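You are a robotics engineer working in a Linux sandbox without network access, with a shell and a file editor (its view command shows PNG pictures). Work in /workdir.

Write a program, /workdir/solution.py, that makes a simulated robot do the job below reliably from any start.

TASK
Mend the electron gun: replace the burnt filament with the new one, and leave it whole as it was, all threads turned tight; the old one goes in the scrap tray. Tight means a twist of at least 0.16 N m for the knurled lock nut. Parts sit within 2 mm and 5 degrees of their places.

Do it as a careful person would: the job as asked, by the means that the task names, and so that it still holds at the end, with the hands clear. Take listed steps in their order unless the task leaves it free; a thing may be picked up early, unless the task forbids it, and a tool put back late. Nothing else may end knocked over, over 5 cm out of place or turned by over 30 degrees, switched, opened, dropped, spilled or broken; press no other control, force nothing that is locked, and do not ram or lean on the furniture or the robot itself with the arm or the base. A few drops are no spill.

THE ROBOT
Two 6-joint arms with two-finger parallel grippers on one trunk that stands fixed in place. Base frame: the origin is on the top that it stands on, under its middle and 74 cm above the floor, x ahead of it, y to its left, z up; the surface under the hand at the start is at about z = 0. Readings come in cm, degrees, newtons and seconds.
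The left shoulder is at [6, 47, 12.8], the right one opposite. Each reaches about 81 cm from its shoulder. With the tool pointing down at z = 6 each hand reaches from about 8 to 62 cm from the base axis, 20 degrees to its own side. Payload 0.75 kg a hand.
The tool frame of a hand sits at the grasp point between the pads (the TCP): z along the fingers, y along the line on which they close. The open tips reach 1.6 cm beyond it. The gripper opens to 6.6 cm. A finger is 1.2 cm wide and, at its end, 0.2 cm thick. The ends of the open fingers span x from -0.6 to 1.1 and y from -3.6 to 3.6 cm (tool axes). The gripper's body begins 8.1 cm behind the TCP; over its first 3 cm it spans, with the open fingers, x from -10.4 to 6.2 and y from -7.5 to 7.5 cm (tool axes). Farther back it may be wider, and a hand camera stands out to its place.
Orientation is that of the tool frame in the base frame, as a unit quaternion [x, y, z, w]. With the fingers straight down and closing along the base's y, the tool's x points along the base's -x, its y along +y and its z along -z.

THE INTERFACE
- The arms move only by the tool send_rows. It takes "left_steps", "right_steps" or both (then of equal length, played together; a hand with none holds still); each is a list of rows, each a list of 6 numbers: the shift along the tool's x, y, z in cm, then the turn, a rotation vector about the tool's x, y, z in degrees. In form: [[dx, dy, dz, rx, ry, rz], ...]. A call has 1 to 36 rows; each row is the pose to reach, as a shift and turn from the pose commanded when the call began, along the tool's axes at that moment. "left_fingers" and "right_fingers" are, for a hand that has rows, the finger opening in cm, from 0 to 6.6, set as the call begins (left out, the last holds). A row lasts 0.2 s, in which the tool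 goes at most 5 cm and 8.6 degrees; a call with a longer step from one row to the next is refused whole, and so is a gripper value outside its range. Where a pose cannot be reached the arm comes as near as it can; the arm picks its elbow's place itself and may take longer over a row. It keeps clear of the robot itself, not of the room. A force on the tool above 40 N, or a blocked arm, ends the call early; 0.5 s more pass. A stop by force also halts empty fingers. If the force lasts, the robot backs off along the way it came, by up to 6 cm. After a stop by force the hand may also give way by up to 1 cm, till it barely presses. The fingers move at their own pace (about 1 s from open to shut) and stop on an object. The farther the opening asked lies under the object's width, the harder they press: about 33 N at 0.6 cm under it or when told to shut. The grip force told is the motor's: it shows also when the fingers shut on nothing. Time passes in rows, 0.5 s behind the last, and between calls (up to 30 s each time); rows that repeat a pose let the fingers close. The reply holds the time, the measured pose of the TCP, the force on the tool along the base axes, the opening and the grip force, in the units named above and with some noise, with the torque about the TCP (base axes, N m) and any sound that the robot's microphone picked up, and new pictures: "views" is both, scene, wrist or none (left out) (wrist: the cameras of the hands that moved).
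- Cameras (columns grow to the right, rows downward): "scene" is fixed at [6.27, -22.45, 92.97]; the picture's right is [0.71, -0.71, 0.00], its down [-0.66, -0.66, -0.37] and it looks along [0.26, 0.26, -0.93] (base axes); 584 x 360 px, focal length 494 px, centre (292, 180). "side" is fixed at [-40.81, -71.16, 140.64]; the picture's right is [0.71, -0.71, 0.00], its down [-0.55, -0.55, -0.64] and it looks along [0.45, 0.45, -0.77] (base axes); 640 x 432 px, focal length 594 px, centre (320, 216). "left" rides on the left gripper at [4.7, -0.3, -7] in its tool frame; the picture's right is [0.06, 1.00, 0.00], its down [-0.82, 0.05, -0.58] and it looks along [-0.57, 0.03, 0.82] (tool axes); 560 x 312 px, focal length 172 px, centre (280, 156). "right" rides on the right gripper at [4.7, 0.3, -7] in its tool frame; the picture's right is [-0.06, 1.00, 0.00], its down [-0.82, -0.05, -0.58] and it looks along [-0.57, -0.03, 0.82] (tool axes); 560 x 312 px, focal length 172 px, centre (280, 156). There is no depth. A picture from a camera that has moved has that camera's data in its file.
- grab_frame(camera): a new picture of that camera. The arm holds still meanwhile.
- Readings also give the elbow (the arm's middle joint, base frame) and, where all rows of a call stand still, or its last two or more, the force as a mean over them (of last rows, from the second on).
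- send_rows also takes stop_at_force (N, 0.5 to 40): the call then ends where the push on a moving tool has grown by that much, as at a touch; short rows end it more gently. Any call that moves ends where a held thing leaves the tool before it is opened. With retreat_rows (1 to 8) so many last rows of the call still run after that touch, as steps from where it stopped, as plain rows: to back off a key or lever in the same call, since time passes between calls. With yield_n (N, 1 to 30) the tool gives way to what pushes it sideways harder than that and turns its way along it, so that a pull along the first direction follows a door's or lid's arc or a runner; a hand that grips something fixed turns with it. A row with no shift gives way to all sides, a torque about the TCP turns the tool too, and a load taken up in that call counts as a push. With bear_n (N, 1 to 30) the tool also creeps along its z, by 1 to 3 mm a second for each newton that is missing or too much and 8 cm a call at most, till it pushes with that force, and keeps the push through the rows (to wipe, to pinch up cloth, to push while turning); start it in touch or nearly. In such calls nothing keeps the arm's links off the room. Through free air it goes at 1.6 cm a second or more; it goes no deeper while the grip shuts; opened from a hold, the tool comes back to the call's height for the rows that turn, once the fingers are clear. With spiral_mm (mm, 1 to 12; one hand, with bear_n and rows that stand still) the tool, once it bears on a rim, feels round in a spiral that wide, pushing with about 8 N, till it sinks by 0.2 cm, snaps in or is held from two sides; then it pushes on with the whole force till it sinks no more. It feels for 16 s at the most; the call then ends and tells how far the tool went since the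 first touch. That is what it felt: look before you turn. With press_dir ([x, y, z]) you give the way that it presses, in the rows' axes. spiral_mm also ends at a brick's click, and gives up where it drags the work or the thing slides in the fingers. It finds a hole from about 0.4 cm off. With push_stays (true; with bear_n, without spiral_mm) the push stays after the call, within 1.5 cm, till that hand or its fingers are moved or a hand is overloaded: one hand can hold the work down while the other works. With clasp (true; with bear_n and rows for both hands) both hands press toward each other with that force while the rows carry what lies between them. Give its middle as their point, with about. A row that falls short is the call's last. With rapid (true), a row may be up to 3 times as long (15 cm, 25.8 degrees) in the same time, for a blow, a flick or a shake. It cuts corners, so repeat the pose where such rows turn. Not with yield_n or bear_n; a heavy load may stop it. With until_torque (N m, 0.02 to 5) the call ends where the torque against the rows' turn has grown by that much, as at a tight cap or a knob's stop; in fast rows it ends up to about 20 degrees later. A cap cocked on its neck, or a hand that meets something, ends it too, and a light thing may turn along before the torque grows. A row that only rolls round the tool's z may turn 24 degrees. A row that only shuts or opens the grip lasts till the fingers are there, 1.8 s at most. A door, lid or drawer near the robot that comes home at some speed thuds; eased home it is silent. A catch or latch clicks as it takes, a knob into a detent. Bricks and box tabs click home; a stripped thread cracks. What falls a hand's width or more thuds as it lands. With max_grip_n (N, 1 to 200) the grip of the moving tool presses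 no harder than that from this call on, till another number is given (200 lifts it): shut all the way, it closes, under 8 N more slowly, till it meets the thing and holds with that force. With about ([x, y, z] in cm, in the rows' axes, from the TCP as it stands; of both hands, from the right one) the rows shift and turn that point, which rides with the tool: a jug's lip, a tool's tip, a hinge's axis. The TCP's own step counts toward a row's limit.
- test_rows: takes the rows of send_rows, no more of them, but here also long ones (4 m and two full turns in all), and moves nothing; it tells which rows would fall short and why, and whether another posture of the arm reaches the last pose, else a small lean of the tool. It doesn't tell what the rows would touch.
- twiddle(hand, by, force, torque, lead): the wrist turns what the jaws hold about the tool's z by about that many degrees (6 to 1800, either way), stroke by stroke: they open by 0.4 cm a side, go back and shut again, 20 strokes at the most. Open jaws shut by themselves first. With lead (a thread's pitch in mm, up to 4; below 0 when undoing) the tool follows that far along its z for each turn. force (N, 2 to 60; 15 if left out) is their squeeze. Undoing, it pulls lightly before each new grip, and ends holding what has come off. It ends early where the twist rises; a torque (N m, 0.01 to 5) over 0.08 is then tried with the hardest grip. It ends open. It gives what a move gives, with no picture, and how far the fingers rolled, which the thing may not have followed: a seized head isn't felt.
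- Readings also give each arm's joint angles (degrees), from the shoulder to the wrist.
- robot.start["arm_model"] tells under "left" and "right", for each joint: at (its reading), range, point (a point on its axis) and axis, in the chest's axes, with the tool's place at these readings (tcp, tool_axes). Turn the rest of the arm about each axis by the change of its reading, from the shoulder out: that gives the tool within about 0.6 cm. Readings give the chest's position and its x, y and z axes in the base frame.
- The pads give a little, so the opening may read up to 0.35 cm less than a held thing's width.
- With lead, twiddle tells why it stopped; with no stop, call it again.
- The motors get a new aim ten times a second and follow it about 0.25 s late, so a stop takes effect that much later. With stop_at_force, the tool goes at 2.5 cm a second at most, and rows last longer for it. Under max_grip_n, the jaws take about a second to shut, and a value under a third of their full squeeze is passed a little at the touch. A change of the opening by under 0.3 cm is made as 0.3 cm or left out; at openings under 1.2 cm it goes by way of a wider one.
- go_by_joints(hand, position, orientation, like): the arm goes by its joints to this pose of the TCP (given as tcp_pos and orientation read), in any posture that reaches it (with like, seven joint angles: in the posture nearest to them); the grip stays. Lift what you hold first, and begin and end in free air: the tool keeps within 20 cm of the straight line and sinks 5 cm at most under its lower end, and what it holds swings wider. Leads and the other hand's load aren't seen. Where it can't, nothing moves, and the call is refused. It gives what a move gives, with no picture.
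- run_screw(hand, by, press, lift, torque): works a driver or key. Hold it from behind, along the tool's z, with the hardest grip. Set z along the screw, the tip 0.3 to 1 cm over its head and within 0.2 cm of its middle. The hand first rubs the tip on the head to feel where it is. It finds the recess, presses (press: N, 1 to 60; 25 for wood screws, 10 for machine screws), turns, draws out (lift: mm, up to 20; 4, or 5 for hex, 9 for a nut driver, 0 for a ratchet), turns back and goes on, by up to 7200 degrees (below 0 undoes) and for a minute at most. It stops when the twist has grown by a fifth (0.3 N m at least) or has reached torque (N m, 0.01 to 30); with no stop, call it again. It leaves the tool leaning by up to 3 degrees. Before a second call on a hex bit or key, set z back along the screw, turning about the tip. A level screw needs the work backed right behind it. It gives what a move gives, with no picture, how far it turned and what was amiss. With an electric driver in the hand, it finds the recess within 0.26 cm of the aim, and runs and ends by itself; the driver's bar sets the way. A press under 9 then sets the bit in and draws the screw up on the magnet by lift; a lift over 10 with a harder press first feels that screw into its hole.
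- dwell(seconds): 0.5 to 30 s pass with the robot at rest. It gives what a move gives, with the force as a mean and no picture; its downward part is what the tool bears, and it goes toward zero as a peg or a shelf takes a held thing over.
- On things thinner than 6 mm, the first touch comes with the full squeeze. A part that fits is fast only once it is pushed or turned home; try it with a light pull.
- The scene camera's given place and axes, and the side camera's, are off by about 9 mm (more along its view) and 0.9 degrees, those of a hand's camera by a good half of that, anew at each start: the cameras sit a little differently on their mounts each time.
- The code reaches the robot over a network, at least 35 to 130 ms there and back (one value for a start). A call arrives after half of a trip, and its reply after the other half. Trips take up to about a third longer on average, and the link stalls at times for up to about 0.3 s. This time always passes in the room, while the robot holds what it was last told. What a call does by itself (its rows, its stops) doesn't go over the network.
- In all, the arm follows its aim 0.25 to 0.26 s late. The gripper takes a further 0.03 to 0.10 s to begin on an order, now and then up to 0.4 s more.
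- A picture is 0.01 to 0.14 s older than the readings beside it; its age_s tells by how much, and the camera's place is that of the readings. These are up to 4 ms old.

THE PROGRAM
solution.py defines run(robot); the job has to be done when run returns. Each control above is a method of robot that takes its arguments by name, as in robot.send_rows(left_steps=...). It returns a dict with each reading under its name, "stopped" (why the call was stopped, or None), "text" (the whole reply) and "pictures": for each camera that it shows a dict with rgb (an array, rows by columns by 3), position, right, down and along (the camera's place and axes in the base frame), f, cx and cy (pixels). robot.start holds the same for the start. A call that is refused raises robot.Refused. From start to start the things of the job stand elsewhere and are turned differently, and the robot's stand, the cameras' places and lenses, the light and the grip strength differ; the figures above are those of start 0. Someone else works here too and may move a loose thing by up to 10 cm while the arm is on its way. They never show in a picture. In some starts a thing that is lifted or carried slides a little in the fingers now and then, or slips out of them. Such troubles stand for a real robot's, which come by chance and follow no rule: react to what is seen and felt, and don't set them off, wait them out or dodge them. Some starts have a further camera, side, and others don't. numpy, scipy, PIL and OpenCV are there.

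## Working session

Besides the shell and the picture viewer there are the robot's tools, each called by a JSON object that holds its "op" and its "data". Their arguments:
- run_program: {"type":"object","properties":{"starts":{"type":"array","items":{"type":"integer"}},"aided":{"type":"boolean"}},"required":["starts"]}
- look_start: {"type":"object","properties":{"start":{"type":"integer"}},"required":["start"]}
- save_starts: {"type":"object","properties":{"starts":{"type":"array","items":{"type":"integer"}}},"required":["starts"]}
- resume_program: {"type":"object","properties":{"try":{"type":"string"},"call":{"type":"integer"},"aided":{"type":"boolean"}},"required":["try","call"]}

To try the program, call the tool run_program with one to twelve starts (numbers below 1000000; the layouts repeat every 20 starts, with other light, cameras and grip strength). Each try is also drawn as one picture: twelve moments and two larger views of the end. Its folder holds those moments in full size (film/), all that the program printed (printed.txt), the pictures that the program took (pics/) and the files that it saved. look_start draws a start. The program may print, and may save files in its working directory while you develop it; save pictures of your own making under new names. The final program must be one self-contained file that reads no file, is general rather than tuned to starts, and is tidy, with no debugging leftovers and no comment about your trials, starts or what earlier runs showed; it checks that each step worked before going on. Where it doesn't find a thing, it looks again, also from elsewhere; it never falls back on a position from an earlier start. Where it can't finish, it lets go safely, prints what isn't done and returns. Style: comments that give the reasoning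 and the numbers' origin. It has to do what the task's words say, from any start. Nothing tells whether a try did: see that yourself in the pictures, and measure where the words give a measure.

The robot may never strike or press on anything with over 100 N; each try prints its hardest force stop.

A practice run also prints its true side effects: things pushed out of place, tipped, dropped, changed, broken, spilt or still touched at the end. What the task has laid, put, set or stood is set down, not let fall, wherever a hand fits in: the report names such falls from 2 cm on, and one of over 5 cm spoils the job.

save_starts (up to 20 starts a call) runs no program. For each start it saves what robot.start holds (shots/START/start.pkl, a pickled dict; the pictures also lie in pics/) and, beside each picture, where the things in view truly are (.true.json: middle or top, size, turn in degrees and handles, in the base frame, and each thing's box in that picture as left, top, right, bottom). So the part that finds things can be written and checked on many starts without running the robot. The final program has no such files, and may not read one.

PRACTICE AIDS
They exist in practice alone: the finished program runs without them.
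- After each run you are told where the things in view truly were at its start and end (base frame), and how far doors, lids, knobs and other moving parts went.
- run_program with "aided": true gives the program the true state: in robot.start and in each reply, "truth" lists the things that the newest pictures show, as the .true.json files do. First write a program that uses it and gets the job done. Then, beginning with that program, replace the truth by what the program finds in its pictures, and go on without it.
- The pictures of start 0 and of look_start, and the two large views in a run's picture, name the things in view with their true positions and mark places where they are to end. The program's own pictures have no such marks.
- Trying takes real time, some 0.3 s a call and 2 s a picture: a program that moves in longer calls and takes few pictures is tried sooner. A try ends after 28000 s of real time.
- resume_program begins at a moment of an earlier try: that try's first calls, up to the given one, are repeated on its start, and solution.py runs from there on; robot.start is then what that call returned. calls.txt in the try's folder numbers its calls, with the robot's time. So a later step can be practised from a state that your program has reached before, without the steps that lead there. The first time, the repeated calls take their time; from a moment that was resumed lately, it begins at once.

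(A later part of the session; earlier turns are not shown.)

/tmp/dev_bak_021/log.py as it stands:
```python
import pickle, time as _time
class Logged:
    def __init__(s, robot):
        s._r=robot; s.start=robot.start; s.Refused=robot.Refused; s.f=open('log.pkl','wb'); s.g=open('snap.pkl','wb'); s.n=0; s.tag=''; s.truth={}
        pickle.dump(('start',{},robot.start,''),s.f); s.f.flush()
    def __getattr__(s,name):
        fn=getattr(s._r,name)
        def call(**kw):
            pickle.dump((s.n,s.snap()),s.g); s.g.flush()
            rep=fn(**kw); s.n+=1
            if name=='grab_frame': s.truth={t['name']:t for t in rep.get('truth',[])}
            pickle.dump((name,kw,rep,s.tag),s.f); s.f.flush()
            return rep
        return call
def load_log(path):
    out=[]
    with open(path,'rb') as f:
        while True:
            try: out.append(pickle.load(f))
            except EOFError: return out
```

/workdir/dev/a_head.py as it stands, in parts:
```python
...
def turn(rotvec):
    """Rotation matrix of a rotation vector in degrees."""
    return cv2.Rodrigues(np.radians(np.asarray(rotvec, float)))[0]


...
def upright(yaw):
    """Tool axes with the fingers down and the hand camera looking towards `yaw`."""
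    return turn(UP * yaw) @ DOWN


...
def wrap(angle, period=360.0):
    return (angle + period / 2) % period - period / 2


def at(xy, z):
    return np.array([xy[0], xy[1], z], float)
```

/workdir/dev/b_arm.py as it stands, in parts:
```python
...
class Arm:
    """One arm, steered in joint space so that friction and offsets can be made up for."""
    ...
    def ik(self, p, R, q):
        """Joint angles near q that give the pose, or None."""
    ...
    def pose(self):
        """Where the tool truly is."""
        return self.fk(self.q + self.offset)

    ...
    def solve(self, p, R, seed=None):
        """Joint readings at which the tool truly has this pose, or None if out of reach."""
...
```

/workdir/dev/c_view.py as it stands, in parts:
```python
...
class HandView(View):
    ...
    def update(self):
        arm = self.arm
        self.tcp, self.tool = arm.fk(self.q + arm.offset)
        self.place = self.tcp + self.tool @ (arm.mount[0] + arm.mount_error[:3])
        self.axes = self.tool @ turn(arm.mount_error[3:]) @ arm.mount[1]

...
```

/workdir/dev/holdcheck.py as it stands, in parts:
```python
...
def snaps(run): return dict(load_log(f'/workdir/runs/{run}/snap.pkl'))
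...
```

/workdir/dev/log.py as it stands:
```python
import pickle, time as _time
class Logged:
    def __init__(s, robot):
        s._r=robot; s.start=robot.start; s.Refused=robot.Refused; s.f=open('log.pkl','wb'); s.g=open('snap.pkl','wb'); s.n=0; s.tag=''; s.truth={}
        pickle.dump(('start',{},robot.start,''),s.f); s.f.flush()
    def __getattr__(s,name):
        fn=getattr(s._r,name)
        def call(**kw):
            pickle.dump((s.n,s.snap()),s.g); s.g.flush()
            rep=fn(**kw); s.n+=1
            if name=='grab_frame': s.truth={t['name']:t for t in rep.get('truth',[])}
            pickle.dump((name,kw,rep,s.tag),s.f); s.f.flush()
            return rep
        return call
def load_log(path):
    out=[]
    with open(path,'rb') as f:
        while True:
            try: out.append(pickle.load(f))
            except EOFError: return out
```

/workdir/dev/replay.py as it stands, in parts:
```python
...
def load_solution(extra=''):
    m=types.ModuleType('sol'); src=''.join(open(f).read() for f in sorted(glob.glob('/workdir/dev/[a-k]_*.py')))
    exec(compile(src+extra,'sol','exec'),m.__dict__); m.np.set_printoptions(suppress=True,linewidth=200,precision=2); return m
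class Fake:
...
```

View /tmp/m.png

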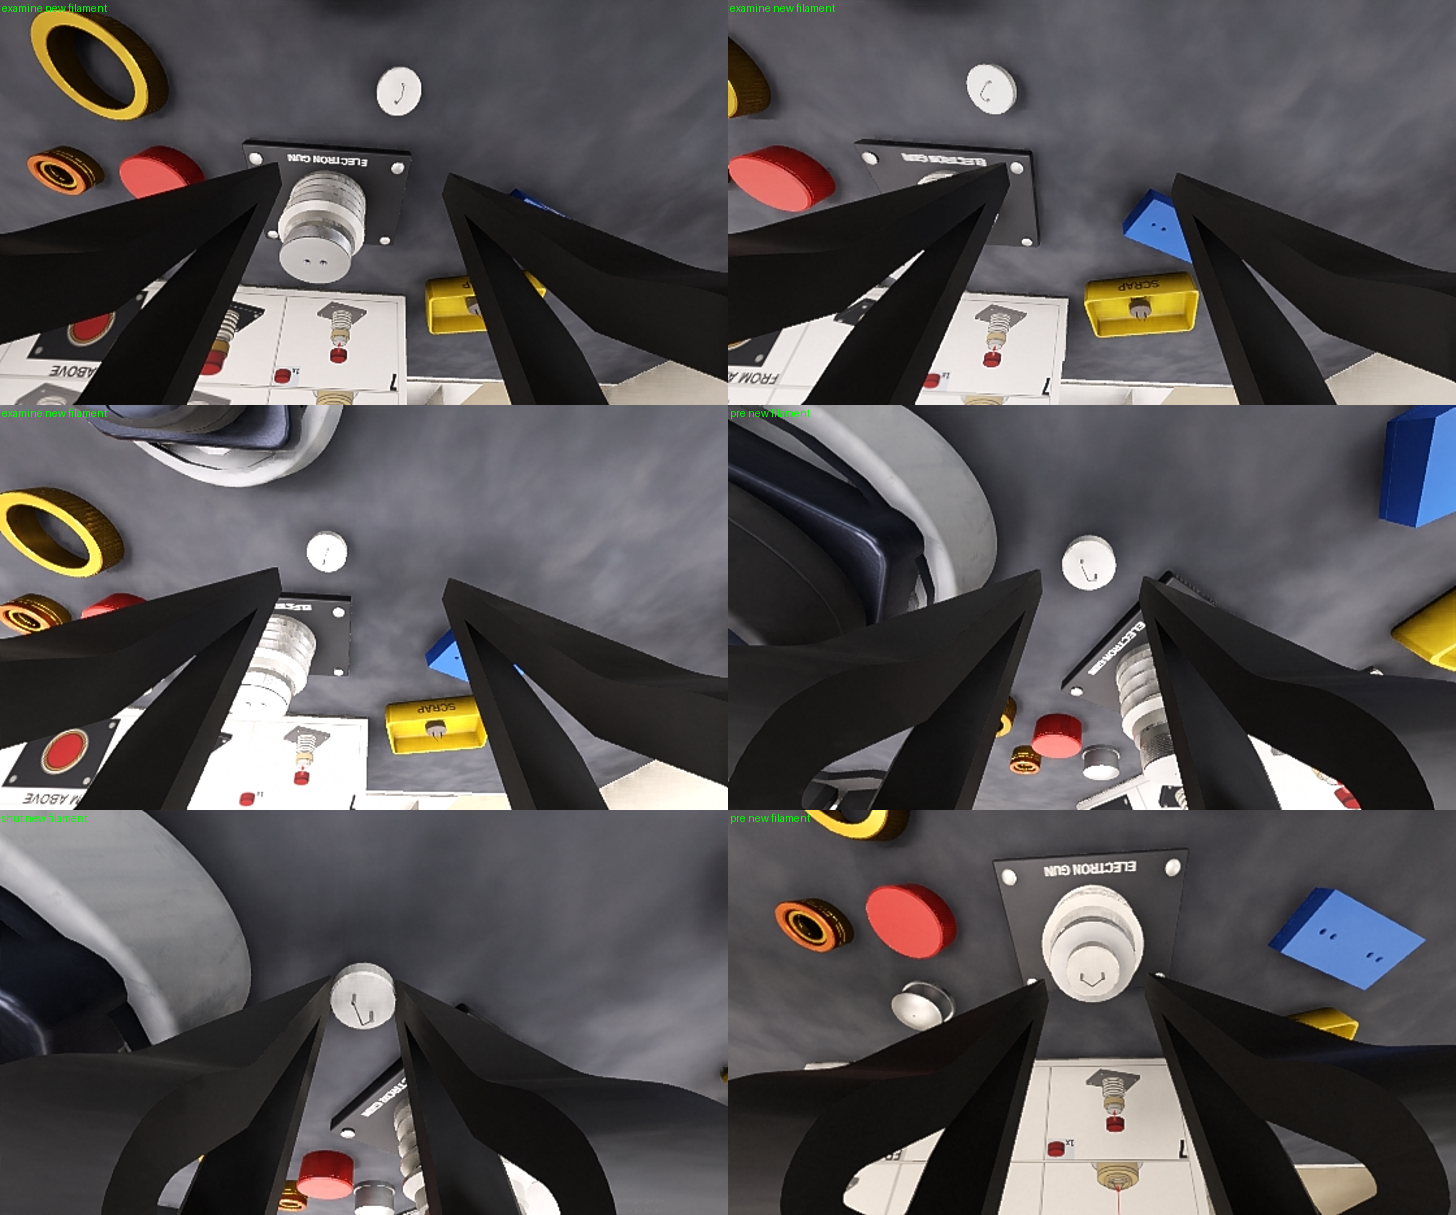

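```bash
cd /workdir; ls shots | head -30 | tr '\n' ' '; cat > /tmp/r.py <<'E'
import sys; sys.path.insert(0,'/workdir/dev')
from replay import *
S=load_solution(); np=S.np
st=pickle.load(open('/workdir/shots/0/start.pkl','rb'))
A={s:S.Arm(Fake(st),s) for s in('left','right')}
print(A['right'].limits.T, A['right'].points[1])
def f(a,p,R):
    q=a.ik(p,R,a.zero)
    if q is None: return '      --      '
    q[5]=S.wrap(q[5]); return '%s e%3.0f w%4.0f %4.0f'%('.' if a.solve(p,R,a.zero) is not None else 'X',q[2],q[4],q[3])
for side in A:
  for gun in ((18,-.5),(23,-.5),(18,4.5),(23,4.5)):
    print(side,gun)
    for name,R in (('up',S.upright(0)),('y0 out',S.turn([0,33,0])@S.upright(0)),('y0 in',S.turn([0,-33,0])@S.upright(0))):
        print('   %-7s'%name,' | '.join(f(A[side],S.at(gun,z)+[dx,0,0],R) for dx,z in((0,9),(0,13),(4,11),(4,14),(0,19))))
E
python3 /tmp/r.py; tail -3 runs/022_start9/notes.txt | cut -c1-200; grep HITCH runs/022_start[58]/notes.txt | sort | uniq | head -4 | cut -c1-200
```

```text
0 1 10 11 12 13 14 15 16 17 18 19 2 3 4 5 6 7 8 9 [[-175. -104.    2. -175. -105. -175.]
 [ 175.   70.  178.  175.  126.  175.]] [  6.   -47.    12.79]
left (18, -0.5)
   up      . e 74 w  76    0 | . e 69 w  83    0 | . e 68 w  81    0 | . e 63 w  87    0 | . e 58 w  94    0
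   y0 out  . e 64 w  93   29 | . e 59 w  98   30 | . e 53 w 101   29 | . e 48 w 105   29 | . e 48 w 108   31
   y0 in   . e 82 w  72  -35 | . e 78 w  77  -34 | . e 80 w  72  -35 | . e 76 w  76  -34 | . e 70 w  86  -33
left (23, -0.5)
   up      . e 69 w  78    0 | . e 64 w  85    0 | . e 61 w  84    0 | . e 56 w  90    0 | . e 52 w  97    0
   y0 out  . e 53 w  99   28 | . e 47 w 105   29 | . e 36 w 109   29 | . e 28 w 116   30 | . e 31 w 117   32
   y0 in   . e 81 w  69  -35 | . e 77 w  74  -34 | . e 77 w  70  -35 | . e 74 w  74  -34 | . e 69 w  83  -33
left (18, 4.5)
   up      . e 89 w  71    0 | . e 85 w  77    0 | . e 84 w  75    0 | . e 80 w  80    0 | . e 75 w  88    0
   y0 out  . e 80 w  88   29 | . e 76 w  93   29 | . e 71 w  95   28 | . e 68 w  99   28 | . e 67 w 102   29
   y0 in   . e 97 w  67  -36 | . e 93 w  73  -35 | . e 94 w  67  -36 | . e 91 w  72  -35 | . e 85 w  82  -33
left (23, 4.5)
   up      . e 85 w  72    0 | . e 80 w  79    0 | . e 77 w  78    0 | . e 73 w  83    0 | . e 70 w  90    0
   y0 out  . e 71 w  93   27 | . e 67 w  99   27 | . e 60 w 101   26 | . e 56 w 106   27 | . e 57 w 108   29
   y0 in   . e 96 w  64  -37 | . e 92 w  70  -35 | . e 92 w  65  -36 | . e 89 w  69  -35 | . e 84 w  78  -33
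right (18, -0.5)
   up      . e 78 w  75    0 | . e 73 w  82    0 | . e 71 w  80    0 | . e 67 w  85    0 | . e 62 w  93    0
   y0 out  . e 68 w  91   29 | . e 63 w  97   30 | . e 57 w  99   29 | . e 53 w 104   29 | . e 53 w 107   31
   y0 in   . e 86 w  71  -35 | . e 82 w  76  -34 | . e 83 w  71  -35 | . e 80 w  75  -34 | . e 73 w  85  -33
right (23, -0.5)
   up      . e 73 w  77    0 | . e 67 w  84    0 | . e 64 w  83    0 | . e 60 w  88    0 | . e 56 w  95    0
   y0 out  . e 57 w  98   28 | . e 52 w 103   29 | . e 43 w 107   28 | . e 36 w 112   29 | . e 39 w 114   31
   y0 in   . e 84 w  68  -36 | . e 80 w  73  -34 | . e 80 w  69  -35 | . e 77 w  73  -34 | . e 72 w  82  -33
right (18, 4.5)
   up      . e 59 w  83    0 | . e 53 w  90    0 | . e 51 w  88    0 | . e 45 w  94    0 | . e 37 w 103    0
   y0 out  . e 46 w  99   30 | . e 39 w 105   31 | . e 27 w 110   31 |       --       |       --      
   y0 in   . e 69 w  77  -34 | . e 64 w  82  -33 | . e 66 w  77  -34 | . e 62 w  82  -33 | . e 54 w  91  -33
right (23, 4.5)
   up      . e 53 w  86    0 | . e 46 w  93    0 | . e 41 w  93    0 | . e 33 w 100    0 | . e 24 w 109    0
   y0 out  . e 27 w 109   30 |       --       |       --       |       --       |       --      
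   y0 in   . e 67 w  74  -34 | . e 63 w  80  -33 | . e 63 w  76  -33 | . e 59 w  80  -33 | . e 52 w  89  -33
335: hold [-0.05 -0.01 1.68] [-22.03 -28.68 74.30] -0.02 0.76
335: park [16.75 12.73] 0.98 0.00
349: set new filament True [-0.03 -0.16 0.18] 1.00/-0.01/1.3 0.92/0.06/2.3 0.72/0.01/1.8 0.67/0.11/2.8 0.39/-0.02/2.6 0.29/0.03/2.4 0.19/0.08/4.8 0.19/0.23/5.8 0.19/0.38/8.4 0.18/0.52/8.5
runs/022_start5/notes.txt:115: HITCH the right arm cannot reach [23.7  4.7 14. ]
runs/022_start5/notes.txt:154: HITCH the right arm cannot reach [23.5  4.6 14. ]
runs/022_start5/notes.txt:193: HITCH the right arm cannot reach [23.8  4.8 14. ]
runs/022_start5/notes.txt:232: HITCH the right arm cannot reach [23.7  4.7 14. ]
```

```bash
cd /workdir; grep -n -E "new fil|HITCH|spin" runs/022_start9/notes.txt | cut -c1-170 | head -12; python3 - <<'E'
import json,glob
for s in range(20):
    T=json.load(open(f'/workdir/shots/{s}/pics/000_scene.true.json')) if glob.glob(f'/workdir/shots/{s}/pics/000_scene.true.json') else None
    if T is None: print(glob.glob(f'/workdir/shots/{s}/*/*')[:5]); break
    T=T if isinstance(T,list) else T.get('things',T)
    print(s,*[(t['name'].split()[-1],t.get('centre') or t.get('top'),t.get('yaw'),t.get('tilt')) for t in T if t['name'] in('dust cap','new filament')])
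E
```

```text
49:278: spin -87.00 1.90
56:308: == fit the new filament
57:318: examined new filament [11.02 13.23 0.75] 30.55 0.57 True
58:320: pre new filament [-0.03 0.08 0.00] 0.98 yaw 70
59:320: spin -9.36 1.90
60:326: gripped new filament miss [0.02 -0.03 0.07] w 2.52 in hand [-0.02 -0.02 1.68] [-21.03 -27.76 74.86] 0.13 0.67
61:328: HITCH the left arm cannot reach [27.5 -1.3 11.6]
62:329: HITCH the left arm cannot reach [27.5 -1.3 11.6]
63:329: HITCH the left arm cannot reach [27.5 -1.3 11.6]
64:329: HITCH the left arm cannot reach [27.5 -1.3 11.6]
65:329: HITCH the left arm cannot reach [27.5 -1.3 11.6]
66:329: HITCH the left arm cannot reach [27.5 -1.3 11.6]
0 ('filament', [31.5, -6.7, 1.5], -143.0, 0) ('cap', [23.0, -0.5, 9.3], -90.0, 0)
1 ('filament', [32.3, -2.4, 1.5], -5.0, 0) ('cap', [23.0, -0.5, 9.3], -90.0, 0)
2 ('filament', [9.1, 3.9, 1.5], 164.0, 0) ('cap', [18.0, -0.5, 9.3], -90.0, 0)
3 ('filament', [15.7, -0.7, 1.3], 89.0, 33) ('cap', [23.0, -0.5, 9.3], -90.0, 0)
4 ('filament', [26.8, 3.9, 1.5], 146.0, 1) ('cap', [18.0, -0.5, 9.3], -90.0, 0)
5 ('filament', [17.3, -5.2, 1.5], -43.0, 0) ('cap', [23.0, 4.5, 9.3], -90.0, 0)
6 ('filament', [27.1, -3.3, 2.5], -25.0, 0) ('cap', [23.0, -0.5, 9.3], -90.0, 0)
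7 ('filament', [20.4, 8.1, 1.5], -45.0, 1) ('cap', [23.0, -0.5, 9.3], -90.0, 0)
8 ('filament', [25.3, -5.2, 1.5], -163.0, 0) ('cap', [23.0, 4.5, 9.3], -90.0, 0)
9 ('filament', [11.2, 12.9, 1.3], -180.0, 33) ('cap', [23.0, -0.5, 9.3], -90.0, 0)
10 ('filament', [20.3, -0.1, 2.5], 96.0, 0) ('cap', [23.0, 4.5, 9.3], -90.0, 0)
11 ('filament', [15.7, 14.2, 1.5], 75.0, 0) ('cap', [23.0, -0.5, 9.3], -90.0, 0)
12 ('filament', [25.0, -5.5, 2.5], 142.0, 0) ('cap', [23.0, -0.5, 9.3], -90.0, 0)
13 ('filament', [34.5, -3.0, 1.5], 112.0, 0) ('cap', [23.0, -0.5, 9.3], -90.0, 0)
14 ('filament', [21.6, -8.3, 1.3], -7.0, 33) ('cap', [23.0, -0.5, 9.3], -90.0, 0)
15 ('filament', [16.0, 13.2, 1.5], -139.0, 0) ('cap', [23.0, -0.5, 9.3], -90.0, 0)
16 ('filament', [36.1, 9.7, 1.5], -144.0, 0) ('cap', [23.0, 4.5, 9.3], -90.0, 0)
17 ('filament', [10.1, 3.6, 1.5], -163.0, 0) ('cap', [23.0, -0.5, 9.3], -90.0, 0)
18 ('filament', [19.6, 4.4, 2.5], 124.0, 0) ('cap', [18.0, -0.5, 9.3], -90.0, 0)
19 ('filament', [22.1, 5.1, 2.5], -36.0, 0) ('cap', [18.0, -0.5, 9.3], -90.0, 0)
```

```bash
cd /workdir; cat > /tmp/t.py <<'E'
import sys; sys.path.insert(0,'/workdir/dev')
from holdcheck import *
def poses(run,side,a,b):
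    log=load_log(f'/workdir/runs/{run}/log.pkl'); sn=snaps(run); arm=S.Arm(Fake(log[0][2]),side); q0=None
    for k in range(a,b+1):
        arm.__dict__.update(sn[k]['arms'][side]); 
        if q0 is None: q0=arm.q.copy()
        print(k,log[k][0][:4],'p',arm.pose[0]-S.at(sn[k]['sv'][0],0),'dq',arm.q-q0,'lead',arm.aim-arm.q,'f',arm.force,'w',arm.width)
if __name__=='__main__': poses(sys.argv[1],sys.argv[2],int(sys.argv[3]),int(sys.argv[4]))
E
python3 /tmp/t.py 022_start7 right 646 666 | cut -c1-170; for s in 1 2 3 4 7; do grep -E "lowered dust|on gun\? dust" runs/022_start$s/notes.txt | cut -c1-120; done
```

```text
646 send p [-0.05 -0.02 11.84] dq [0. 0. 0. 0. 0. 0.] lead [0.39 0.48 0.17 0.09 0.15 1.48] f [0.9 1.5 2.3] w 4.61
647 send p [-0.11 -0.17 11.59] dq [ 0.01  0.31 -0.03  0.    0.47 -0.  ] lead [ 0.23  0.17 -0.15  0.07 -0.37  1.07] f [ -3.3 -11.6  -2.4] w 4.61
648 send p [-0.1  -0.12 11.6 ] dq [ 0.01  0.34 -0.09  0.    0.39 -0.  ] lead [ 0.23  0.31 -0.1   0.07 -0.29  1.07] f [-2.9 -8.3 -1. ] w 4.61
649 send p [-0.08 -0.03 11.6 ] dq [ 0.02  0.35 -0.11  0.01  0.17 -0.  ] lead [ 0.22  0.48 -0.08  0.06 -0.07  1.07] f [-0.8 -3.8  1. ] w 4.61
650 send p [-0.06  0.08 11.56] dq [ 0.04  0.42 -0.14  0.02 -0.14 -0.  ] lead [ 0.2   0.58 -0.05  0.05  0.24  1.07] f [ 0.7 -2.4  0.2] w 4.61
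651 send p [-0.09  0.07 11.43] dq [ 0.04  0.55 -0.11  0.11 -0.13 -0.  ] lead [ 0.2   0.63 -0.08 -0.04  0.23  1.07] f [1.  0.2 2.5] w 4.61
652 send p [-0.09  0.05 11.3 ] dq [ 0.03  0.7  -0.1   0.11 -0.1  -0.  ] lead [ 0.21  0.65 -0.09 -0.04  0.19  1.07] f [0.7 0.7 3.7] w 4.61
653 send p [-0.08  0.09 11.25] dq [ 0.03  0.7  -0.01  0.11 -0.31 -0.  ] lead [ 0.21  0.82 -0.18 -0.04  0.41  1.07] f [ 0.8 -1.3  2.2] w 4.61
654 send p [-0.16  0.   10.95] dq [ 0.04  1.02  0.03  0.22 -0.08  0.  ] lead [ 0.2   0.67 -0.22 -0.15  0.18  1.07] f [-1.3 -4.   1.9] w 4.61
655 send p [-0.15  0.06 10.89] dq [ 0.07  1.06  0.09  0.19 -0.33 -0.  ] lead [ 0.17  0.81 -0.28 -0.12  0.43  1.07] f [2.4 2.8 4. ] w 4.61
656 send p [-0.23 -0.16 10.33] dq [ 0.07  1.68  0.16  0.19  0.18 -0.  ] lead [ 0.17  0.36 -0.35 -0.12 -0.08  1.07] f [ -3.5 -11.5  -1.9] w 4.61
657 send p [-0.24 -0.15 10.32] dq [0.08 1.71 0.12 0.19 0.21 0.1 ] lead [ 0.17  0.5  -0.3  -0.12 -0.11  0.97] f [-2.4 -7.8 -1.4] w 4.61
658 send p [-0.21 -0.07 10.26] dq [ 0.07  1.79  0.09  0.19 -0.    0.1 ] lead [ 0.17  0.59 -0.28 -0.12  0.1   0.97] f [-1.4 -5.   1. ] w 4.61
659 send p [-0.21 -0.05 10.12] dq [ 0.08  1.95  0.11  0.19 -0.11  0.1 ] lead [ 0.16  0.61 -0.3  -0.12  0.21  0.97] f [-2.9 -7.5  0.7] w 4.61
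660 send p [-0.21 -0.04 10.11] dq [ 0.08  1.97  0.09  0.19 -0.1   0.1 ] lead [ 0.16  0.76 -0.27 -0.12  0.2   0.97] f [-1.8 -5.4  3.2] w 4.61
661 send p [-0.21 -0.04 10.12] dq [ 0.09  2.02 -0.    0.19 -0.01  0.1 ] lead [ 0.15  0.88 -0.19 -0.12  0.11  0.97] f [ -3.1 -11.7   3.9] w 4.61
662 send p [-0.21 -0.03 10.12] dq [ 0.09  2.02 -0.01  0.2  -0.02  0.1 ] lead [ 0.15  1.05 -0.18 -0.13  0.12  0.97] f [-1.1 -4.4  4.9] w 4.61
663 send p [-0.17  0.04 10.12] dq [ 0.08  2.14 -0.2   0.19 -0.02  0.1 ] lead [ 0.16  1.11  0.01 -0.12  0.12  0.97] f [-2.8 -8.6  3.6] w 4.61
664 send p [-0.24  0.09 10.14] dq [ 0.09  2.12 -0.23  0.4  -0.03  0.1 ] lead [ 0.23 -0.1  -0.16 -0.14  0.11  1.07] f [2.  5.  0.7] w 4.61
665 send p [-0.29 -0.   10.13] dq [ 0.1   2.14 -0.22  0.4   0.26  0.1 ] lead [ 0.21 -0.12 -0.16 -0.14 -0.18  1.07] f [ 0.31 -1.18 -0.66] w 5.69
666 send p [-0.45 -0.11 12.59] dq [ 0.12  1.3  -3.57  0.71  4.92  0.1 ] lead [ 0.23 -0.77 -0.89 -0.24  0.1   1.12] f [ 0.4 -1.4 -4. ] w 5.69
99: on gun? dust cap [0.04 -0.28 0.03] 1.08 0.79 True
689: lowered dust cap off [0.00 0.00] miss [-0.03 -0.02] 3 True [-0.05 -0.00 -0.03] yaw 0
697: on gun? dust cap [0.01 0.03 -0.09] 0.83 0.96 True
97: on gun? dust cap [0.01 0.24 -0.04] 0.68 0.91 True
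1498: lowered dust cap off [0.00 0.00] miss [-0.01 0.03] 2 True [-0.12 0.08 0.08] yaw 0
1505: on gun? dust cap [-0.07 0.20 -0.02] 0.57 0.95 True
1511: on gun? dust cap [-0.08 0.19 -0.01] 0.24 0.91 True
1541: lowered dust cap off [0.00 0.00] miss [-0.03 -0.02] 1 True [-0.09 0.00 0.07] yaw -0
1548: on gun? dust cap [-0.09 0.09 -0.01] 0.41 0.92 True
98: on gun? dust cap [0.05 0.11 -0.04] 1.51 0.88 True
715: lowered dust cap off [0.00 0.00] miss [-0.01 0.04] 8 True [-0.07 -0.02 -0.02] yaw 0
722: on gun? dust cap [0.01 -0.04 -0.09] 1.39 0.83 True
95: on gun? dust cap [0.01 -0.25 -0.09] 0.86 0.94 True
757: lowered dust cap off [0.00 0.00] miss [0.03 0.01] 3 True [-0.11 -0.07 0.08] yaw -0
764: on gun? dust cap [0.01 -0.08 -0.08] 1.10 0.90 True
96: on gun? dust cap [-0.01 -0.22 0.05] 0.72 0.92 True
663: lowered dust cap off [0.00 0.00] miss [-0.01 0.01] 7 True [-0.12 0.09 0.13] yaw 0
670: on gun? dust cap [-0.14 0.15 0.03] 1.20 0.90 True
676: on gun? dust cap [-0.13 0.14 0.01] 0.78 0.91 True
711: lowered dust cap off [0.00 0.00] miss [0.01 0.01] 6 True [-0.08 0.00 0.07] yaw -0
718: on gun? dust cap [-0.03 0.12 -0.05] 0.50 0.96 True
```

```bash
cd /workdir; ls runs/022_start1 | head -20; cat runs/022_start1/printed.txt | cut -c1-200 | head; for s in 1 3 2 4 7; do echo "== $s"; grep -E "tight |  turned|T filament" runs/022_start$s/notes.txt | tail -16 | cut -c1-260 | grep -E "tight|T fil" | tail -9 | cut -c1-230; done
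```

```text
calls.txt
film
film.png
log.pkl
notes.txt
pics
printed.txt
snap.pkl
solution.py
state.pkl
Hitch: the new filament is no longer where it was.
The gun is mended.
== 1
568:   T filament [23.0, -0.5, 7.9] y-91.0 t0; collar [22.9, -0.5, 8.0] y-88.0 t0; spacer [22.9, -0.4, 8.7] y-87.0 t0; cap [23.0, -0.5, 8.5] y-86.0 t0; nut [23.0, -0.5, 7.6] y-168.0 t0;
575:   T filament [23.0, -0.5, 7.9] y-91.0 t0; collar [22.9, -0.5, 8.0] y-88.0 t0; spacer [22.9, -0.4, 8.7] y-87.0 t0; cap [23.0, -0.5, 8.5] y-86.0 t0; nut [23.0, -0.5, 7.5] y-77.0 t0;
582:   T filament [23.0, -0.5, 7.9] y-91.0 t0; collar [22.9, -0.5, 8.0] y-88.0 t0; spacer [22.9, -0.4, 8.7] y-87.0 t0; cap [23.0, -0.5, 8.5] y-86.0 t0; nut [23.0, -0.5, 7.5] y14.0 t0;
589:   T filament [23.0, -0.5, 7.9] y-91.0 t0; collar [22.9, -0.5, 8.0] y-88.0 t0; spacer [22.9, -0.4, 8.7] y-87.0 t0; cap [23.0, -0.5, 8.5] y-86.0 t0; nut [23.0, -0.5, 7.4] y104.0 t0;
596:   T filament [23.0, -0.5, 7.9] y-91.0 t0; collar [22.9, -0.5, 8.0] y-88.0 t0; spacer [22.9, -0.4, 8.7] y-87.0 t0; cap [23.0, -0.5, 8.5] y-86.0 t0; nut [23.0, -0.5, 7.3] y-166.0 t0;
603:   T filament [23.0, -0.5, 7.9] y-91.0 t0; collar [22.9, -0.5, 8.0] y-88.0 t0; spacer [22.9, -0.4, 8.7] y-87.0 t0; cap [23.0, -0.5, 8.5] y-86.0 t0; nut [23.0, -0.5, 7.2] y-76.0 t0;
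637: tight 0.15 63/0.00 168/0.02 272/-0.06 333/0.00 438/0.00 542/0.00 603/-0.03 708/-0.02 813/0.02 873/0.02 977/-0.03 1083/-0.01 1143/-0.02 1247/0.00 1353/-0.03 1412/0.00 1516/0.03 1622/-0.01 1682/0.02 1705/-0.43 1705/-0.13 1705/0
646:   T filament [23.0, -0.5, 7.9] y-95.0 t0; collar [23.0, -0.5, 8.0] y-97.0 t0; spacer [22.9, -0.4, 8.7] y-103.0 t0; cap [23.0, -0.5, 8.5] y-107.0 t0; nut [23.0, -0.5, 7.2] y-122.0 t0;
697:   T filament [23.0, -0.5, 7.9] y-95.0 t0; collar [23.0, -0.5, 8.0] y-97.0 t0; spacer [22.9, -0.4, 8.7] y-103.0 t0; cap [23.0, -0.5, 8.5] y-107.0 t0; cap [23.0, -0.5, 9.2] y-91.0 t0; nut [23.0, -0.5, 7.2] y-122.0 t0;
== 3
576:   T filament [23.0, -0.5, 7.9] y90.0 t0; collar [23.1, -0.5, 8.0] y-84.0 t0; spacer [23.1, -0.5, 8.7] y-84.0 t0; cap [23.0, -0.5, 8.5] y-83.0 t0; nut [23.0, -0.5, 7.6] y-104.0 t0;
583:   T filament [23.0, -0.5, 7.9] y90.0 t0; collar [23.1, -0.5, 8.0] y-84.0 t0; spacer [23.1, -0.5, 8.7] y-84.0 t0; cap [23.0, -0.5, 8.5] y-83.0 t0; nut [23.0, -0.5, 7.5] y-14.0 t0;
590:   T filament [23.0, -0.5, 7.9] y90.0 t0; collar [23.1, -0.5, 8.0] y-84.0 t0; spacer [23.1, -0.5, 8.7] y-84.0 t0; cap [23.0, -0.5, 8.5] y-83.0 t0; nut [23.0, -0.5, 7.5] y76.0 t0;
597:   T filament [23.0, -0.5, 7.9] y90.0 t0; collar [23.1, -0.5, 8.0] y-84.0 t0; spacer [23.1, -0.5, 8.7] y-84.0 t0; cap [23.0, -0.5, 8.5] y-83.0 t0; nut [23.0, -0.5, 7.4] y166.0 t0;
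604:   T filament [23.0, -0.5, 7.9] y90.0 t0; collar [23.1, -0.5, 8.0] y-84.0 t0; spacer [23.1, -0.5, 8.7] y-84.0 t0; cap [23.0, -0.5, 8.5] y-83.0 t0; nut [23.0, -0.5, 7.3] y-103.0 t0;
611:   T filament [23.0, -0.5, 7.9] y90.0 t0; collar [23.1, -0.5, 8.0] y-84.0 t0; spacer [23.1, -0.5, 8.7] y-84.0 t0; cap [23.0, -0.5, 8.5] y-83.0 t0; nut [23.0, -0.5, 7.2] y-13.0 t0;
660: tight 0.17 59/0.03 163/0.00 268/-0.01 328/0.00 432/-0.04 537/-0.02 598/0.00 702/0.04 807/-0.03 868/-0.04 972/0.02 1077/0.00 1137/0.02 1241/0.02 1347/-0.04 1406/-0.01 1510/0.01 1616/-0.01 1676/0.01 1694/-0.70 1693/-0.12 1693/-
668:   T filament [23.0, -0.5, 7.9] y85.0 t0; collar [23.0, -0.5, 8.0] y-97.0 t0; spacer [23.0, -0.5, 8.7] y-106.0 t0; cap [23.0, -0.5, 8.5] y-113.0 t0; nut [23.0, -0.5, 7.2] y-62.0 t0;
722:   T filament [23.0, -0.5, 7.9] y85.0 t0; collar [23.0, -0.5, 8.0] y-97.0 t0; spacer [23.0, -0.5, 8.7] y-106.0 t0; cap [23.0, -0.5, 8.5] y-113.0 t0; cap [23.0, -0.5, 9.2] y-90.0 t0; nut [23.0, -0.5, 7.2] y-62.0 t0;
== 2
1416:   T filament [18.0, -0.5, 7.9] y-90.0 t0; collar [18.0, -0.4, 8.0] y-92.0 t0; spacer [18.0, -0.4, 8.7] y-91.0 t0; cap [18.0, -0.5, 8.5] y-91.0 t0; nut [18.0, -0.5, 7.6] y-104.0 t0;
1423:   T filament [18.0, -0.5, 7.9] y-90.0 t0; collar [18.0, -0.4, 8.0] y-92.0 t0; spacer [18.0, -0.4, 8.7] y-91.0 t0; cap [18.0, -0.5, 8.5] y-91.0 t0; nut [18.0, -0.5, 7.5] y-14.0 t0;
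1430:   T filament [18.0, -0.5, 7.9] y-90.0 t0; collar [18.0, -0.4, 8.0] y-92.0 t0; spacer [18.0, -0.4, 8.7] y-91.0 t0; cap [18.0, -0.5, 8.5] y-91.0 t0; nut [18.0, -0.5, 7.5] y76.0 t0;
1437:   T filament [18.0, -0.5, 7.9] y-90.0 t0; collar [18.0, -0.4, 8.0] y-92.0 t0; spacer [18.0, -0.4, 8.7] y-91.0 t0; cap [18.0, -0.5, 8.5] y-91.0 t0; nut [18.0, -0.5, 7.4] y165.0 t0;
1444:   T filament [18.0, -0.5, 7.9] y-90.0 t0; collar [18.0, -0.4, 8.0] y-92.0 t0; spacer [18.0, -0.4, 8.7] y-91.0 t0; cap [18.0, -0.5, 8.5] y-91.0 t0; nut [18.0, -0.5, 7.3] y-103.0 t0;
1450: tight 0.15 60/0.01 165/-0.02 269/0.00 330/-0.04 434/0.02 539/-0.04 599/0.04 703/0.03 808/0.00 868/0.00 973/0.01 1077/0.00 1138/-0.02 1242/0.00 1347/-0.03 1408/0.00 1450/-0.38 1450/-0.19 1450/0.12 1450/0.26 1451/0.29 1452/0.5
1458:   T filament [18.0, -0.5, 7.9] y-90.0 t0; collar [18.0, -0.4, 8.0] y-92.0 t0; spacer [18.0, -0.4, 8.7] y-91.0 t0; cap [18.0, -0.5, 8.5] y-91.0 t0; nut [18.0, -0.5, 7.3] y-148.0 t0;
1505:   T filament [18.0, -0.5, 7.9] y-90.0 t0; collar [18.0, -0.4, 8.0] y-91.0 t0; spacer [18.0, -0.4, 8.7] y-91.0 t0; cap [18.0, -0.4, 8.5] y-90.0 t0; cap [17.9, -0.3, 9.3] y-90.0 t0; nut [18.0, -0.5, 7.3] y-148.0 t0;
1548:   T filament [18.0, -0.5, 7.9] y-90.0 t0; collar [18.0, -0.4, 8.0] y-91.0 t0; spacer [18.0, -0.4, 8.7] y-91.0 t0; cap [18.0, -0.4, 8.5] y-90.0 t0; cap [17.9, -0.4, 9.3] y-90.0 t0; nut [18.0, -0.5, 7.3] y-148.0 t0;
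== 4
667:   T filament [18.0, -0.5, 7.9] y91.0 t0; collar [18.0, -0.5, 8.0] y-90.0 t0; spacer [18.0, -0.5, 8.7] y-90.0 t0; cap [18.0, -0.5, 8.5] y-70.0 t0; nut [18.0, -0.5, 7.7] y175.0 t0;
674:   T filament [18.0, -0.5, 7.9] y91.0 t0; collar [18.0, -0.5, 8.0] y-90.0 t0; spacer [18.0, -0.5, 8.7] y-90.0 t0; cap [18.0, -0.5, 8.5] y-70.0 t0; nut [18.0, -0.5, 7.6] y-98.0 t0;
681:   T filament [18.0, -0.5, 7.9] y91.0 t0; collar [18.0, -0.5, 8.0] y-90.0 t0; spacer [18.0, -0.5, 8.7] y-90.0 t0; cap [18.0, -0.5, 8.5] y-70.0 t0; nut [18.0, -0.5, 7.5] y-10.0 t0;
688:   T filament [18.0, -0.5, 7.9] y91.0 t0; collar [18.0, -0.5, 8.0] y-90.0 t0; spacer [18.0, -0.5, 8.7] y-90.0 t0; cap [18.0, -0.5, 8.5] y-70.0 t0; nut [18.0, -0.5, 7.5] y79.0 t0;
695:   T filament [18.0, -0.5, 7.9] y91.0 t0; collar [18.0, -0.5, 8.0] y-90.0 t0; spacer [18.0, -0.5, 8.7] y-90.0 t0; cap [18.0, -0.5, 8.5] y-70.0 t0; nut [18.0, -0.5, 7.4] y168.0 t0;
702:   T filament [18.0, -0.5, 7.9] y91.0 t0; collar [18.0, -0.5, 8.0] y-90.0 t0; spacer [18.0, -0.5, 8.7] y-90.0 t0; cap [18.0, -0.5, 8.5] y-70.0 t0; nut [18.0, -0.5, 7.3] y-102.0 t0;
707: tight 0.14 58/0.02 163/0.00 268/-0.01 328/-0.01 433/0.02 538/-0.04 598/0.02 702/0.02 807/-0.05 868/-0.06 972/0.03 1077/0.00 1138/-0.03 1242/0.05 1347/0.00 1407/0.03 1433/-0.51 1433/-0.41 1433/0.06 1433/0.36 1433/0.53
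715:   T filament [18.0, -0.5, 7.9] y91.0 t0; collar [18.0, -0.5, 8.0] y-90.0 t0; spacer [18.0, -0.5, 8.7] y-90.0 t0; cap [18.0, -0.5, 8.5] y-70.0 t0; nut [18.0, -0.5, 7.3] y-126.0 t0;
764:   T filament [18.0, -0.5, 7.9] y91.0 t0; collar [18.0, -0.5, 8.0] y-90.0 t0; spacer [18.0, -0.5, 8.7] y-90.0 t0; cap [18.0, -0.6, 8.5] y-70.0 t0; cap [18.0, -0.6, 9.3] y-90.0 t0; nut [18.0, -0.5, 7.3] y-126.0 t0;
== 7
571:   T filament [23.0, -0.5, 7.9] y-89.0 t0; collar [23.0, -0.4, 8.0] y-91.0 t0; spacer [23.0, -0.4, 8.7] y-91.0 t0; cap [23.0, -0.5, 8.5] y-90.0 t0; nut [23.0, -0.5, 7.6] y87.0 t0;
578:   T filament [23.0, -0.5, 7.9] y-89.0 t0; collar [23.0, -0.4, 8.0] y-91.0 t0; spacer [23.0, -0.4, 8.7] y-91.0 t0; cap [23.0, -0.5, 8.5] y-90.0 t0; nut [23.0, -0.5, 7.5] y-179.0 t0;
585:   T filament [23.0, -0.5, 7.9] y-89.0 t0; collar [23.0, -0.4, 8.0] y-91.0 t0; spacer [23.0, -0.4, 8.7] y-91.0 t0; cap [23.0, -0.5, 8.5] y-90.0 t0; nut [23.0, -0.5, 7.5] y-84.0 t0;
592:   T filament [23.0, -0.5, 7.9] y-89.0 t0; collar [23.0, -0.4, 8.0] y-91.0 t0; spacer [23.0, -0.4, 8.7] y-91.0 t0; cap [23.0, -0.5, 8.5] y-90.0 t0; nut [23.0, -0.5, 7.4] y9.0 t0;
599:   T filament [23.0, -0.5, 7.9] y-89.0 t0; collar [23.0, -0.4, 8.0] y-91.0 t0; spacer [23.0, -0.4, 8.7] y-91.0 t0; cap [23.0, -0.5, 8.5] y-90.0 t0; nut [23.0, -0.5, 7.3] y100.0 t0;
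611: tight 0.12 65/-0.01 170/0.03 275/-0.02 335/0.06 440/0.02 544/-0.02 605/-0.02 710/-0.01 814/0.00 875/0.00 979/0.03 1084/-0.03 1144/0.06 1248/0.03 1353/0.00 1414/-0.01 1448/-0.53 1448/-0.38 1448/0.03 1448/0.30 1449/0.32 1449/0.
619:   T filament [23.0, -0.5, 7.9] y-89.0 t0; collar [23.0, -0.4, 8.0] y-91.0 t0; spacer [23.0, -0.4, 8.7] y-91.0 t0; cap [23.0, -0.5, 8.5] y-90.0 t0; nut [23.0, -0.5, 7.3] y61.0 t0;
670:   T filament [23.0, -0.5, 7.9] y-89.0 t0; collar [23.0, -0.5, 8.0] y-91.0 t0; spacer [22.9, -0.4, 8.7] y-91.0 t0; cap [22.9, -0.5, 8.5] y-90.0 t0; cap [22.8, -0.4, 9.3] y-89.0 t0; nut [23.0, -0.5, 7.3] y61.0 t0;
718:   T filament [23.0, -0.5, 7.9] y-89.0 t0; collar [23.0, -0.5, 8.0] y-91.0 t0; spacer [22.9, -0.4, 8.7] y-91.0 t0; cap [22.9, -0.5, 8.5] y-90.0 t0; cap [22.9, -0.4, 9.3] y-90.0 t0; nut [23.0, -0.5, 7.3] y61.0 t0;
```

```bash
cd /workdir; cat /tmp/xt.py; echo ------; sed -n '/^def run/,$p' runs/023_start1/solution.py | tail -32 | cut -c1-200; cut -c1-220 runs/023_start1/notes.txt | head -60
```

```text
def tools(robot,j,arm):
    def nut():
        r=robot.grab_frame(camera=arm.side); return [(t['centre'][2],t['yaw'],t.get('tilt')) for t in r['truth'] if t['name']=='knurled lock nut'][0]
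    def regrip(w):
        arm.fingers(OPEN)
        low = NUT.seat + THREAD / 2 + NUT.grip - arm.pose[0][2]
        if abs(low) > 0.3: arm.shift(UP * 0.7 * low)
        arm.roll(w - arm.wound, 20); arm.shut(NUT.width)
    def spin(total,step=12,**o):
        done=0; s=np.sign(total)
        while abs(total)-done>2:
            if s*arm.wound>SWING-5: regrip(-s*SWING)
            b=arm.wound; ok=arm.roll(s*min(abs(total)-done,SWING-s*b,step*35),step,**o); done+=abs(arm.wound-b)
            if not ok: return done,True
        return done,False
    def down(more=180):
        arm.relax(); t0=nut(); a=spin(-1380)[0]; b,stop=spin(-more,3,until_torque=0.18)
        note('DOWN',t0,a+b,stop,nut()); T(j,NUT)
    return nut,regrip,spin,down
------
        arm.roll(w - arm.wound, 20); arm.shut(NUT.width)
    def spin(total,step=12,**o):
        done=0; s=np.sign(total)
        while abs(total)-done>2:
            if s*arm.wound>SWING-5: regrip(-s*SWING)
            b=arm.wound; ok=arm.roll(s*min(abs(total)-done,SWING-s*b,step*35),step,**o); done+=abs(arm.wound-b)
            if not ok: return done,True
        return done,False
    def off():
        a=0
        while True:
            a+=spin(1350 if a==0 else 45)[0]
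            t=nut()
            if arm.tug(): return a,t
            if a>2200: raise Trouble('x')
    for k,v in enumerate([0,0,1,2,3,0,1,2,3,1,2,3]):
        t0=nut(); z=arm.pose[0][2]; a=0
        if v!=1: arm.relax()
        if v==2: arm.roll(60,7)
        if v==3: regrip(SWING)
        if v==0: a+=spin(-60,3)[0]; regrip(SWING)
        if v in (1,2): a+=spin(-min(200,SWING+arm.wound),7)[0]; arm.relax()
        t1=nut()
        a+=spin(-(1380-a))[0]; t2=nut()
        b,stop=spin(-180,3,until_torque=0.18)
        t3=nut()
        note('variant',v,'z',z,t0,t1,t2,'total',a+b,stop,t3)
        note('  off',*off())
        # back to a wrist angle with room either way, then set it on again
        arm.roll(60-arm.wound,12)
        arm.lower(7.0+1.2)
    arm.fingers(OPEN); j.held=None; j.lift(arm,14)
587: variant 0 z 8.60 (7.7, 156.0, 0) (7.7, 101.0, 0) (7.3, -141.0, 0) total 1559.60 False (7.3, 38.0, 0)
637:   off 1572.60 (7.7, 175.0, 0)
678: variant 0 z 9.15 (8.3, -66.0, 1) (7.7, -116.0, 0) (7.3, 9.0, 0) total 1559.30 False (7.3, -172.0, 0)
722:   off 1527.60 (7.7, -79.0, 0)
763: variant 1 z 9.52 (8.6, 85.0, 2) (8.5, -110.0, 1) (7.4, 173.0, 0) total 1559.00 False (7.3, -3.0, 0)
796:   off 1393.90 (7.7, -111.0, 0)
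837: variant 2 z 9.46 (8.5, 52.0, 4) (8.4, -87.0, 1) (7.4, 173.0, 0) total 1559.20 False (7.3, -9.0, 0)
861:   off 1349.20 (7.7, -94.0, 1)
900: variant 3 z 9.57 (8.7, 55.0, 5) (7.7, 52.0, 0) (7.3, 100.0, 0) total 1558.80 False (7.3, -81.0, 0)
948:   off 1571.70 (7.7, 56.0, 0)
988: variant 0 z 9.27 (8.3, -126.0, 6) (7.7, 176.0, 0) (7.3, -82.0, 0) total 1559.00 False (7.3, 98.0, 0)
1032:   off 1527.40 (7.7, -166.0, 1)
1072: variant 1 z 9.35 (8.5, -4.0, 7) (8.5, 163.0, 2) (7.4, 54.0, 0) total 1558.50 False (7.3, -124.0, 0)
1118:   off 1527.90 (8.4, -30.0, 7)
1158: variant 2 z 9.81 (9.0, -3.0, 8) (8.9, -142.0, 2) (7.5, 114.0, 0) total 1559.50 False (7.4, -67.0, 0)
1182:   off 1349.60 (7.7, -152.0, 1)
1221: variant 3 z 9.36 (8.7, -2.0, 10) (7.7, -3.0, 0) (7.3, 41.0, 0) total 1558.90 False (7.3, -139.0, 0)
1269:   off 1572.60 (7.7, 1.0, 0)
1311: variant 1 z 9.46 (8.5, 178.0, 10) (8.5, -15.0, 5) (7.4, -127.0, 0) total 1558.40 False (7.3, 54.0, 0)
1347:   off 1437.60 (7.8, 59.0, 3)
1388: variant 2 z 9.42 (8.7, 179.0, 11) (8.8, 40.0, 5) (7.4, -63.0, 0) total 1558.60 False (7.3, 116.0, 0)
1412:   off 1349.20 (7.8, 32.0, 2)
1454: variant 3 z 9.24 (8.6, 179.0, 13) (7.7, 176.0, 0) (7.3, -140.0, 0) total 1558.90 False (7.3, 40.0, 0)
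1503:   off 1571.50 (7.7, -180.0, 1)
```

```bash
cd /workdir; tail -32 runs/025_start1/solution.py | cut -c1-200; grep -v -E "^[0-9]+:        " runs/025_start1/notes.txt | cut -c1-150 | grep -E "==|spin|down|lowered|T fil" | head -50
```

```text
        if t=='$d': return {dec(k):dec(x) for k,x in v}
        if t=='$': return v
        return dict(list=list,set=set,tuple=tuple)[t[1:]](dec(x) for x in v)
    j.__dict__.update(dec(st['job'])); j.survey=Survey(st['sv'][0]); j.survey.yaw=st['sv'][1]
    return j
def tools(robot,j,arm):
    def nut():
        r=robot.grab_frame(camera=arm.side); return [(t['centre'][2],t['yaw'],t.get('tilt')) for t in r['truth'] if t['name']=='knurled lock nut'][0]
    def regrip(w):
        arm.fingers(OPEN)
        low = NUT.seat + THREAD / 2 + NUT.grip - arm.pose[0][2]
        if abs(low) > 0.3: arm.shift(UP * 0.7 * low)
        arm.roll(w - arm.wound, 20); arm.shut(NUT.width)
    def spin(total,step=12,**o):
        done=0; s=np.sign(total)
        while abs(total)-done>2:
            if s*arm.wound>SWING-5: regrip(-s*SWING)
            b=arm.wound; ok=arm.roll(s*min(abs(total)-done,SWING-s*b,step*35),step,**o); done+=abs(arm.wound-b)
            if not ok: return done,True
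        return done,False
    def down(more=180):
        arm.relax(); t0=nut(); a=spin(-1380)[0]; b,stop=spin(-more,3,until_torque=0.18)
        note('DOWN',t0,a+b,stop,nut()); T(j,NUT)
    return nut,regrip,spin,down
def run(robot):
    robot=Logged(robot); j=resume(robot,'022_start1',502); arm=j.right; nut,regrip,spin,down=tools(robot,j,arm)
    def cycle(under):
        j.obtain(NUT,arm); j.put_on(under); down()
        j.unscrew(); j.lift(arm,13); j.room.stack.pop(NUT); j.park()
    j.remove(GRID_CAP); cycle(POST)
    j.mount(GRID_CAP,COLLAR); cycle(GRID_CAP)
    j.remove(GRID_CAP); j.remove(COLLAR); cycle(POST)
588: lowered lock nut off [0.00 0.00] miss [-0.03 -0.01] 4 True [-0.05 -0.02 -0.11] yaw 0
617:   T filament [23.0, -0.5, 7.9] y-90.0 t0; collar [23.0, -0.6, 8.0] y-87.0 t0; spacer [22.9, -0.7, 8.7] y-87.0 t0; nut [23.0, -0.5, 7.3] y167.0 t0
725: lowered grid cap off [0.00 0.00] miss [0.03 0.01] 4 True [-0.02 0.05 -0.01] yaw 0
732:   T filament [23.0, -0.5, 7.9] y-90.0 t0; collar [23.0, -0.5, 8.0] y-87.0 t0; spacer [23.0, -0.5, 8.7] y-88.0 t0; cap [23.0, -0.5, 8.5] y-87.0 t0
786: lowered lock nut off [0.00 0.00] miss [0.03 -0.04] 8 True [0.02 0.02 -0.08] yaw -0
817:   T filament [23.0, -0.5, 7.9] y-90.0 t0; collar [23.0, -0.6, 8.0] y-87.0 t0; spacer [23.0, -0.6, 8.7] y-87.0 t0; cap [23.0, -0.6, 8.5] y-86.0 t0
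994: lowered lock nut off [0.00 0.00] miss [0.13 -0.01] 8 True [0.21 -0.13 0.32] yaw -0
1022: lowered lock nut off [-0.03 0.00] miss [0.00 -0.01] 2 True [0.03 -0.03 -0.05] yaw -0
1053:   T filament [23.0, -0.5, 7.9] y-90.0 t0; nut [23.0, -0.5, 7.3] y-112.0 t0;
```

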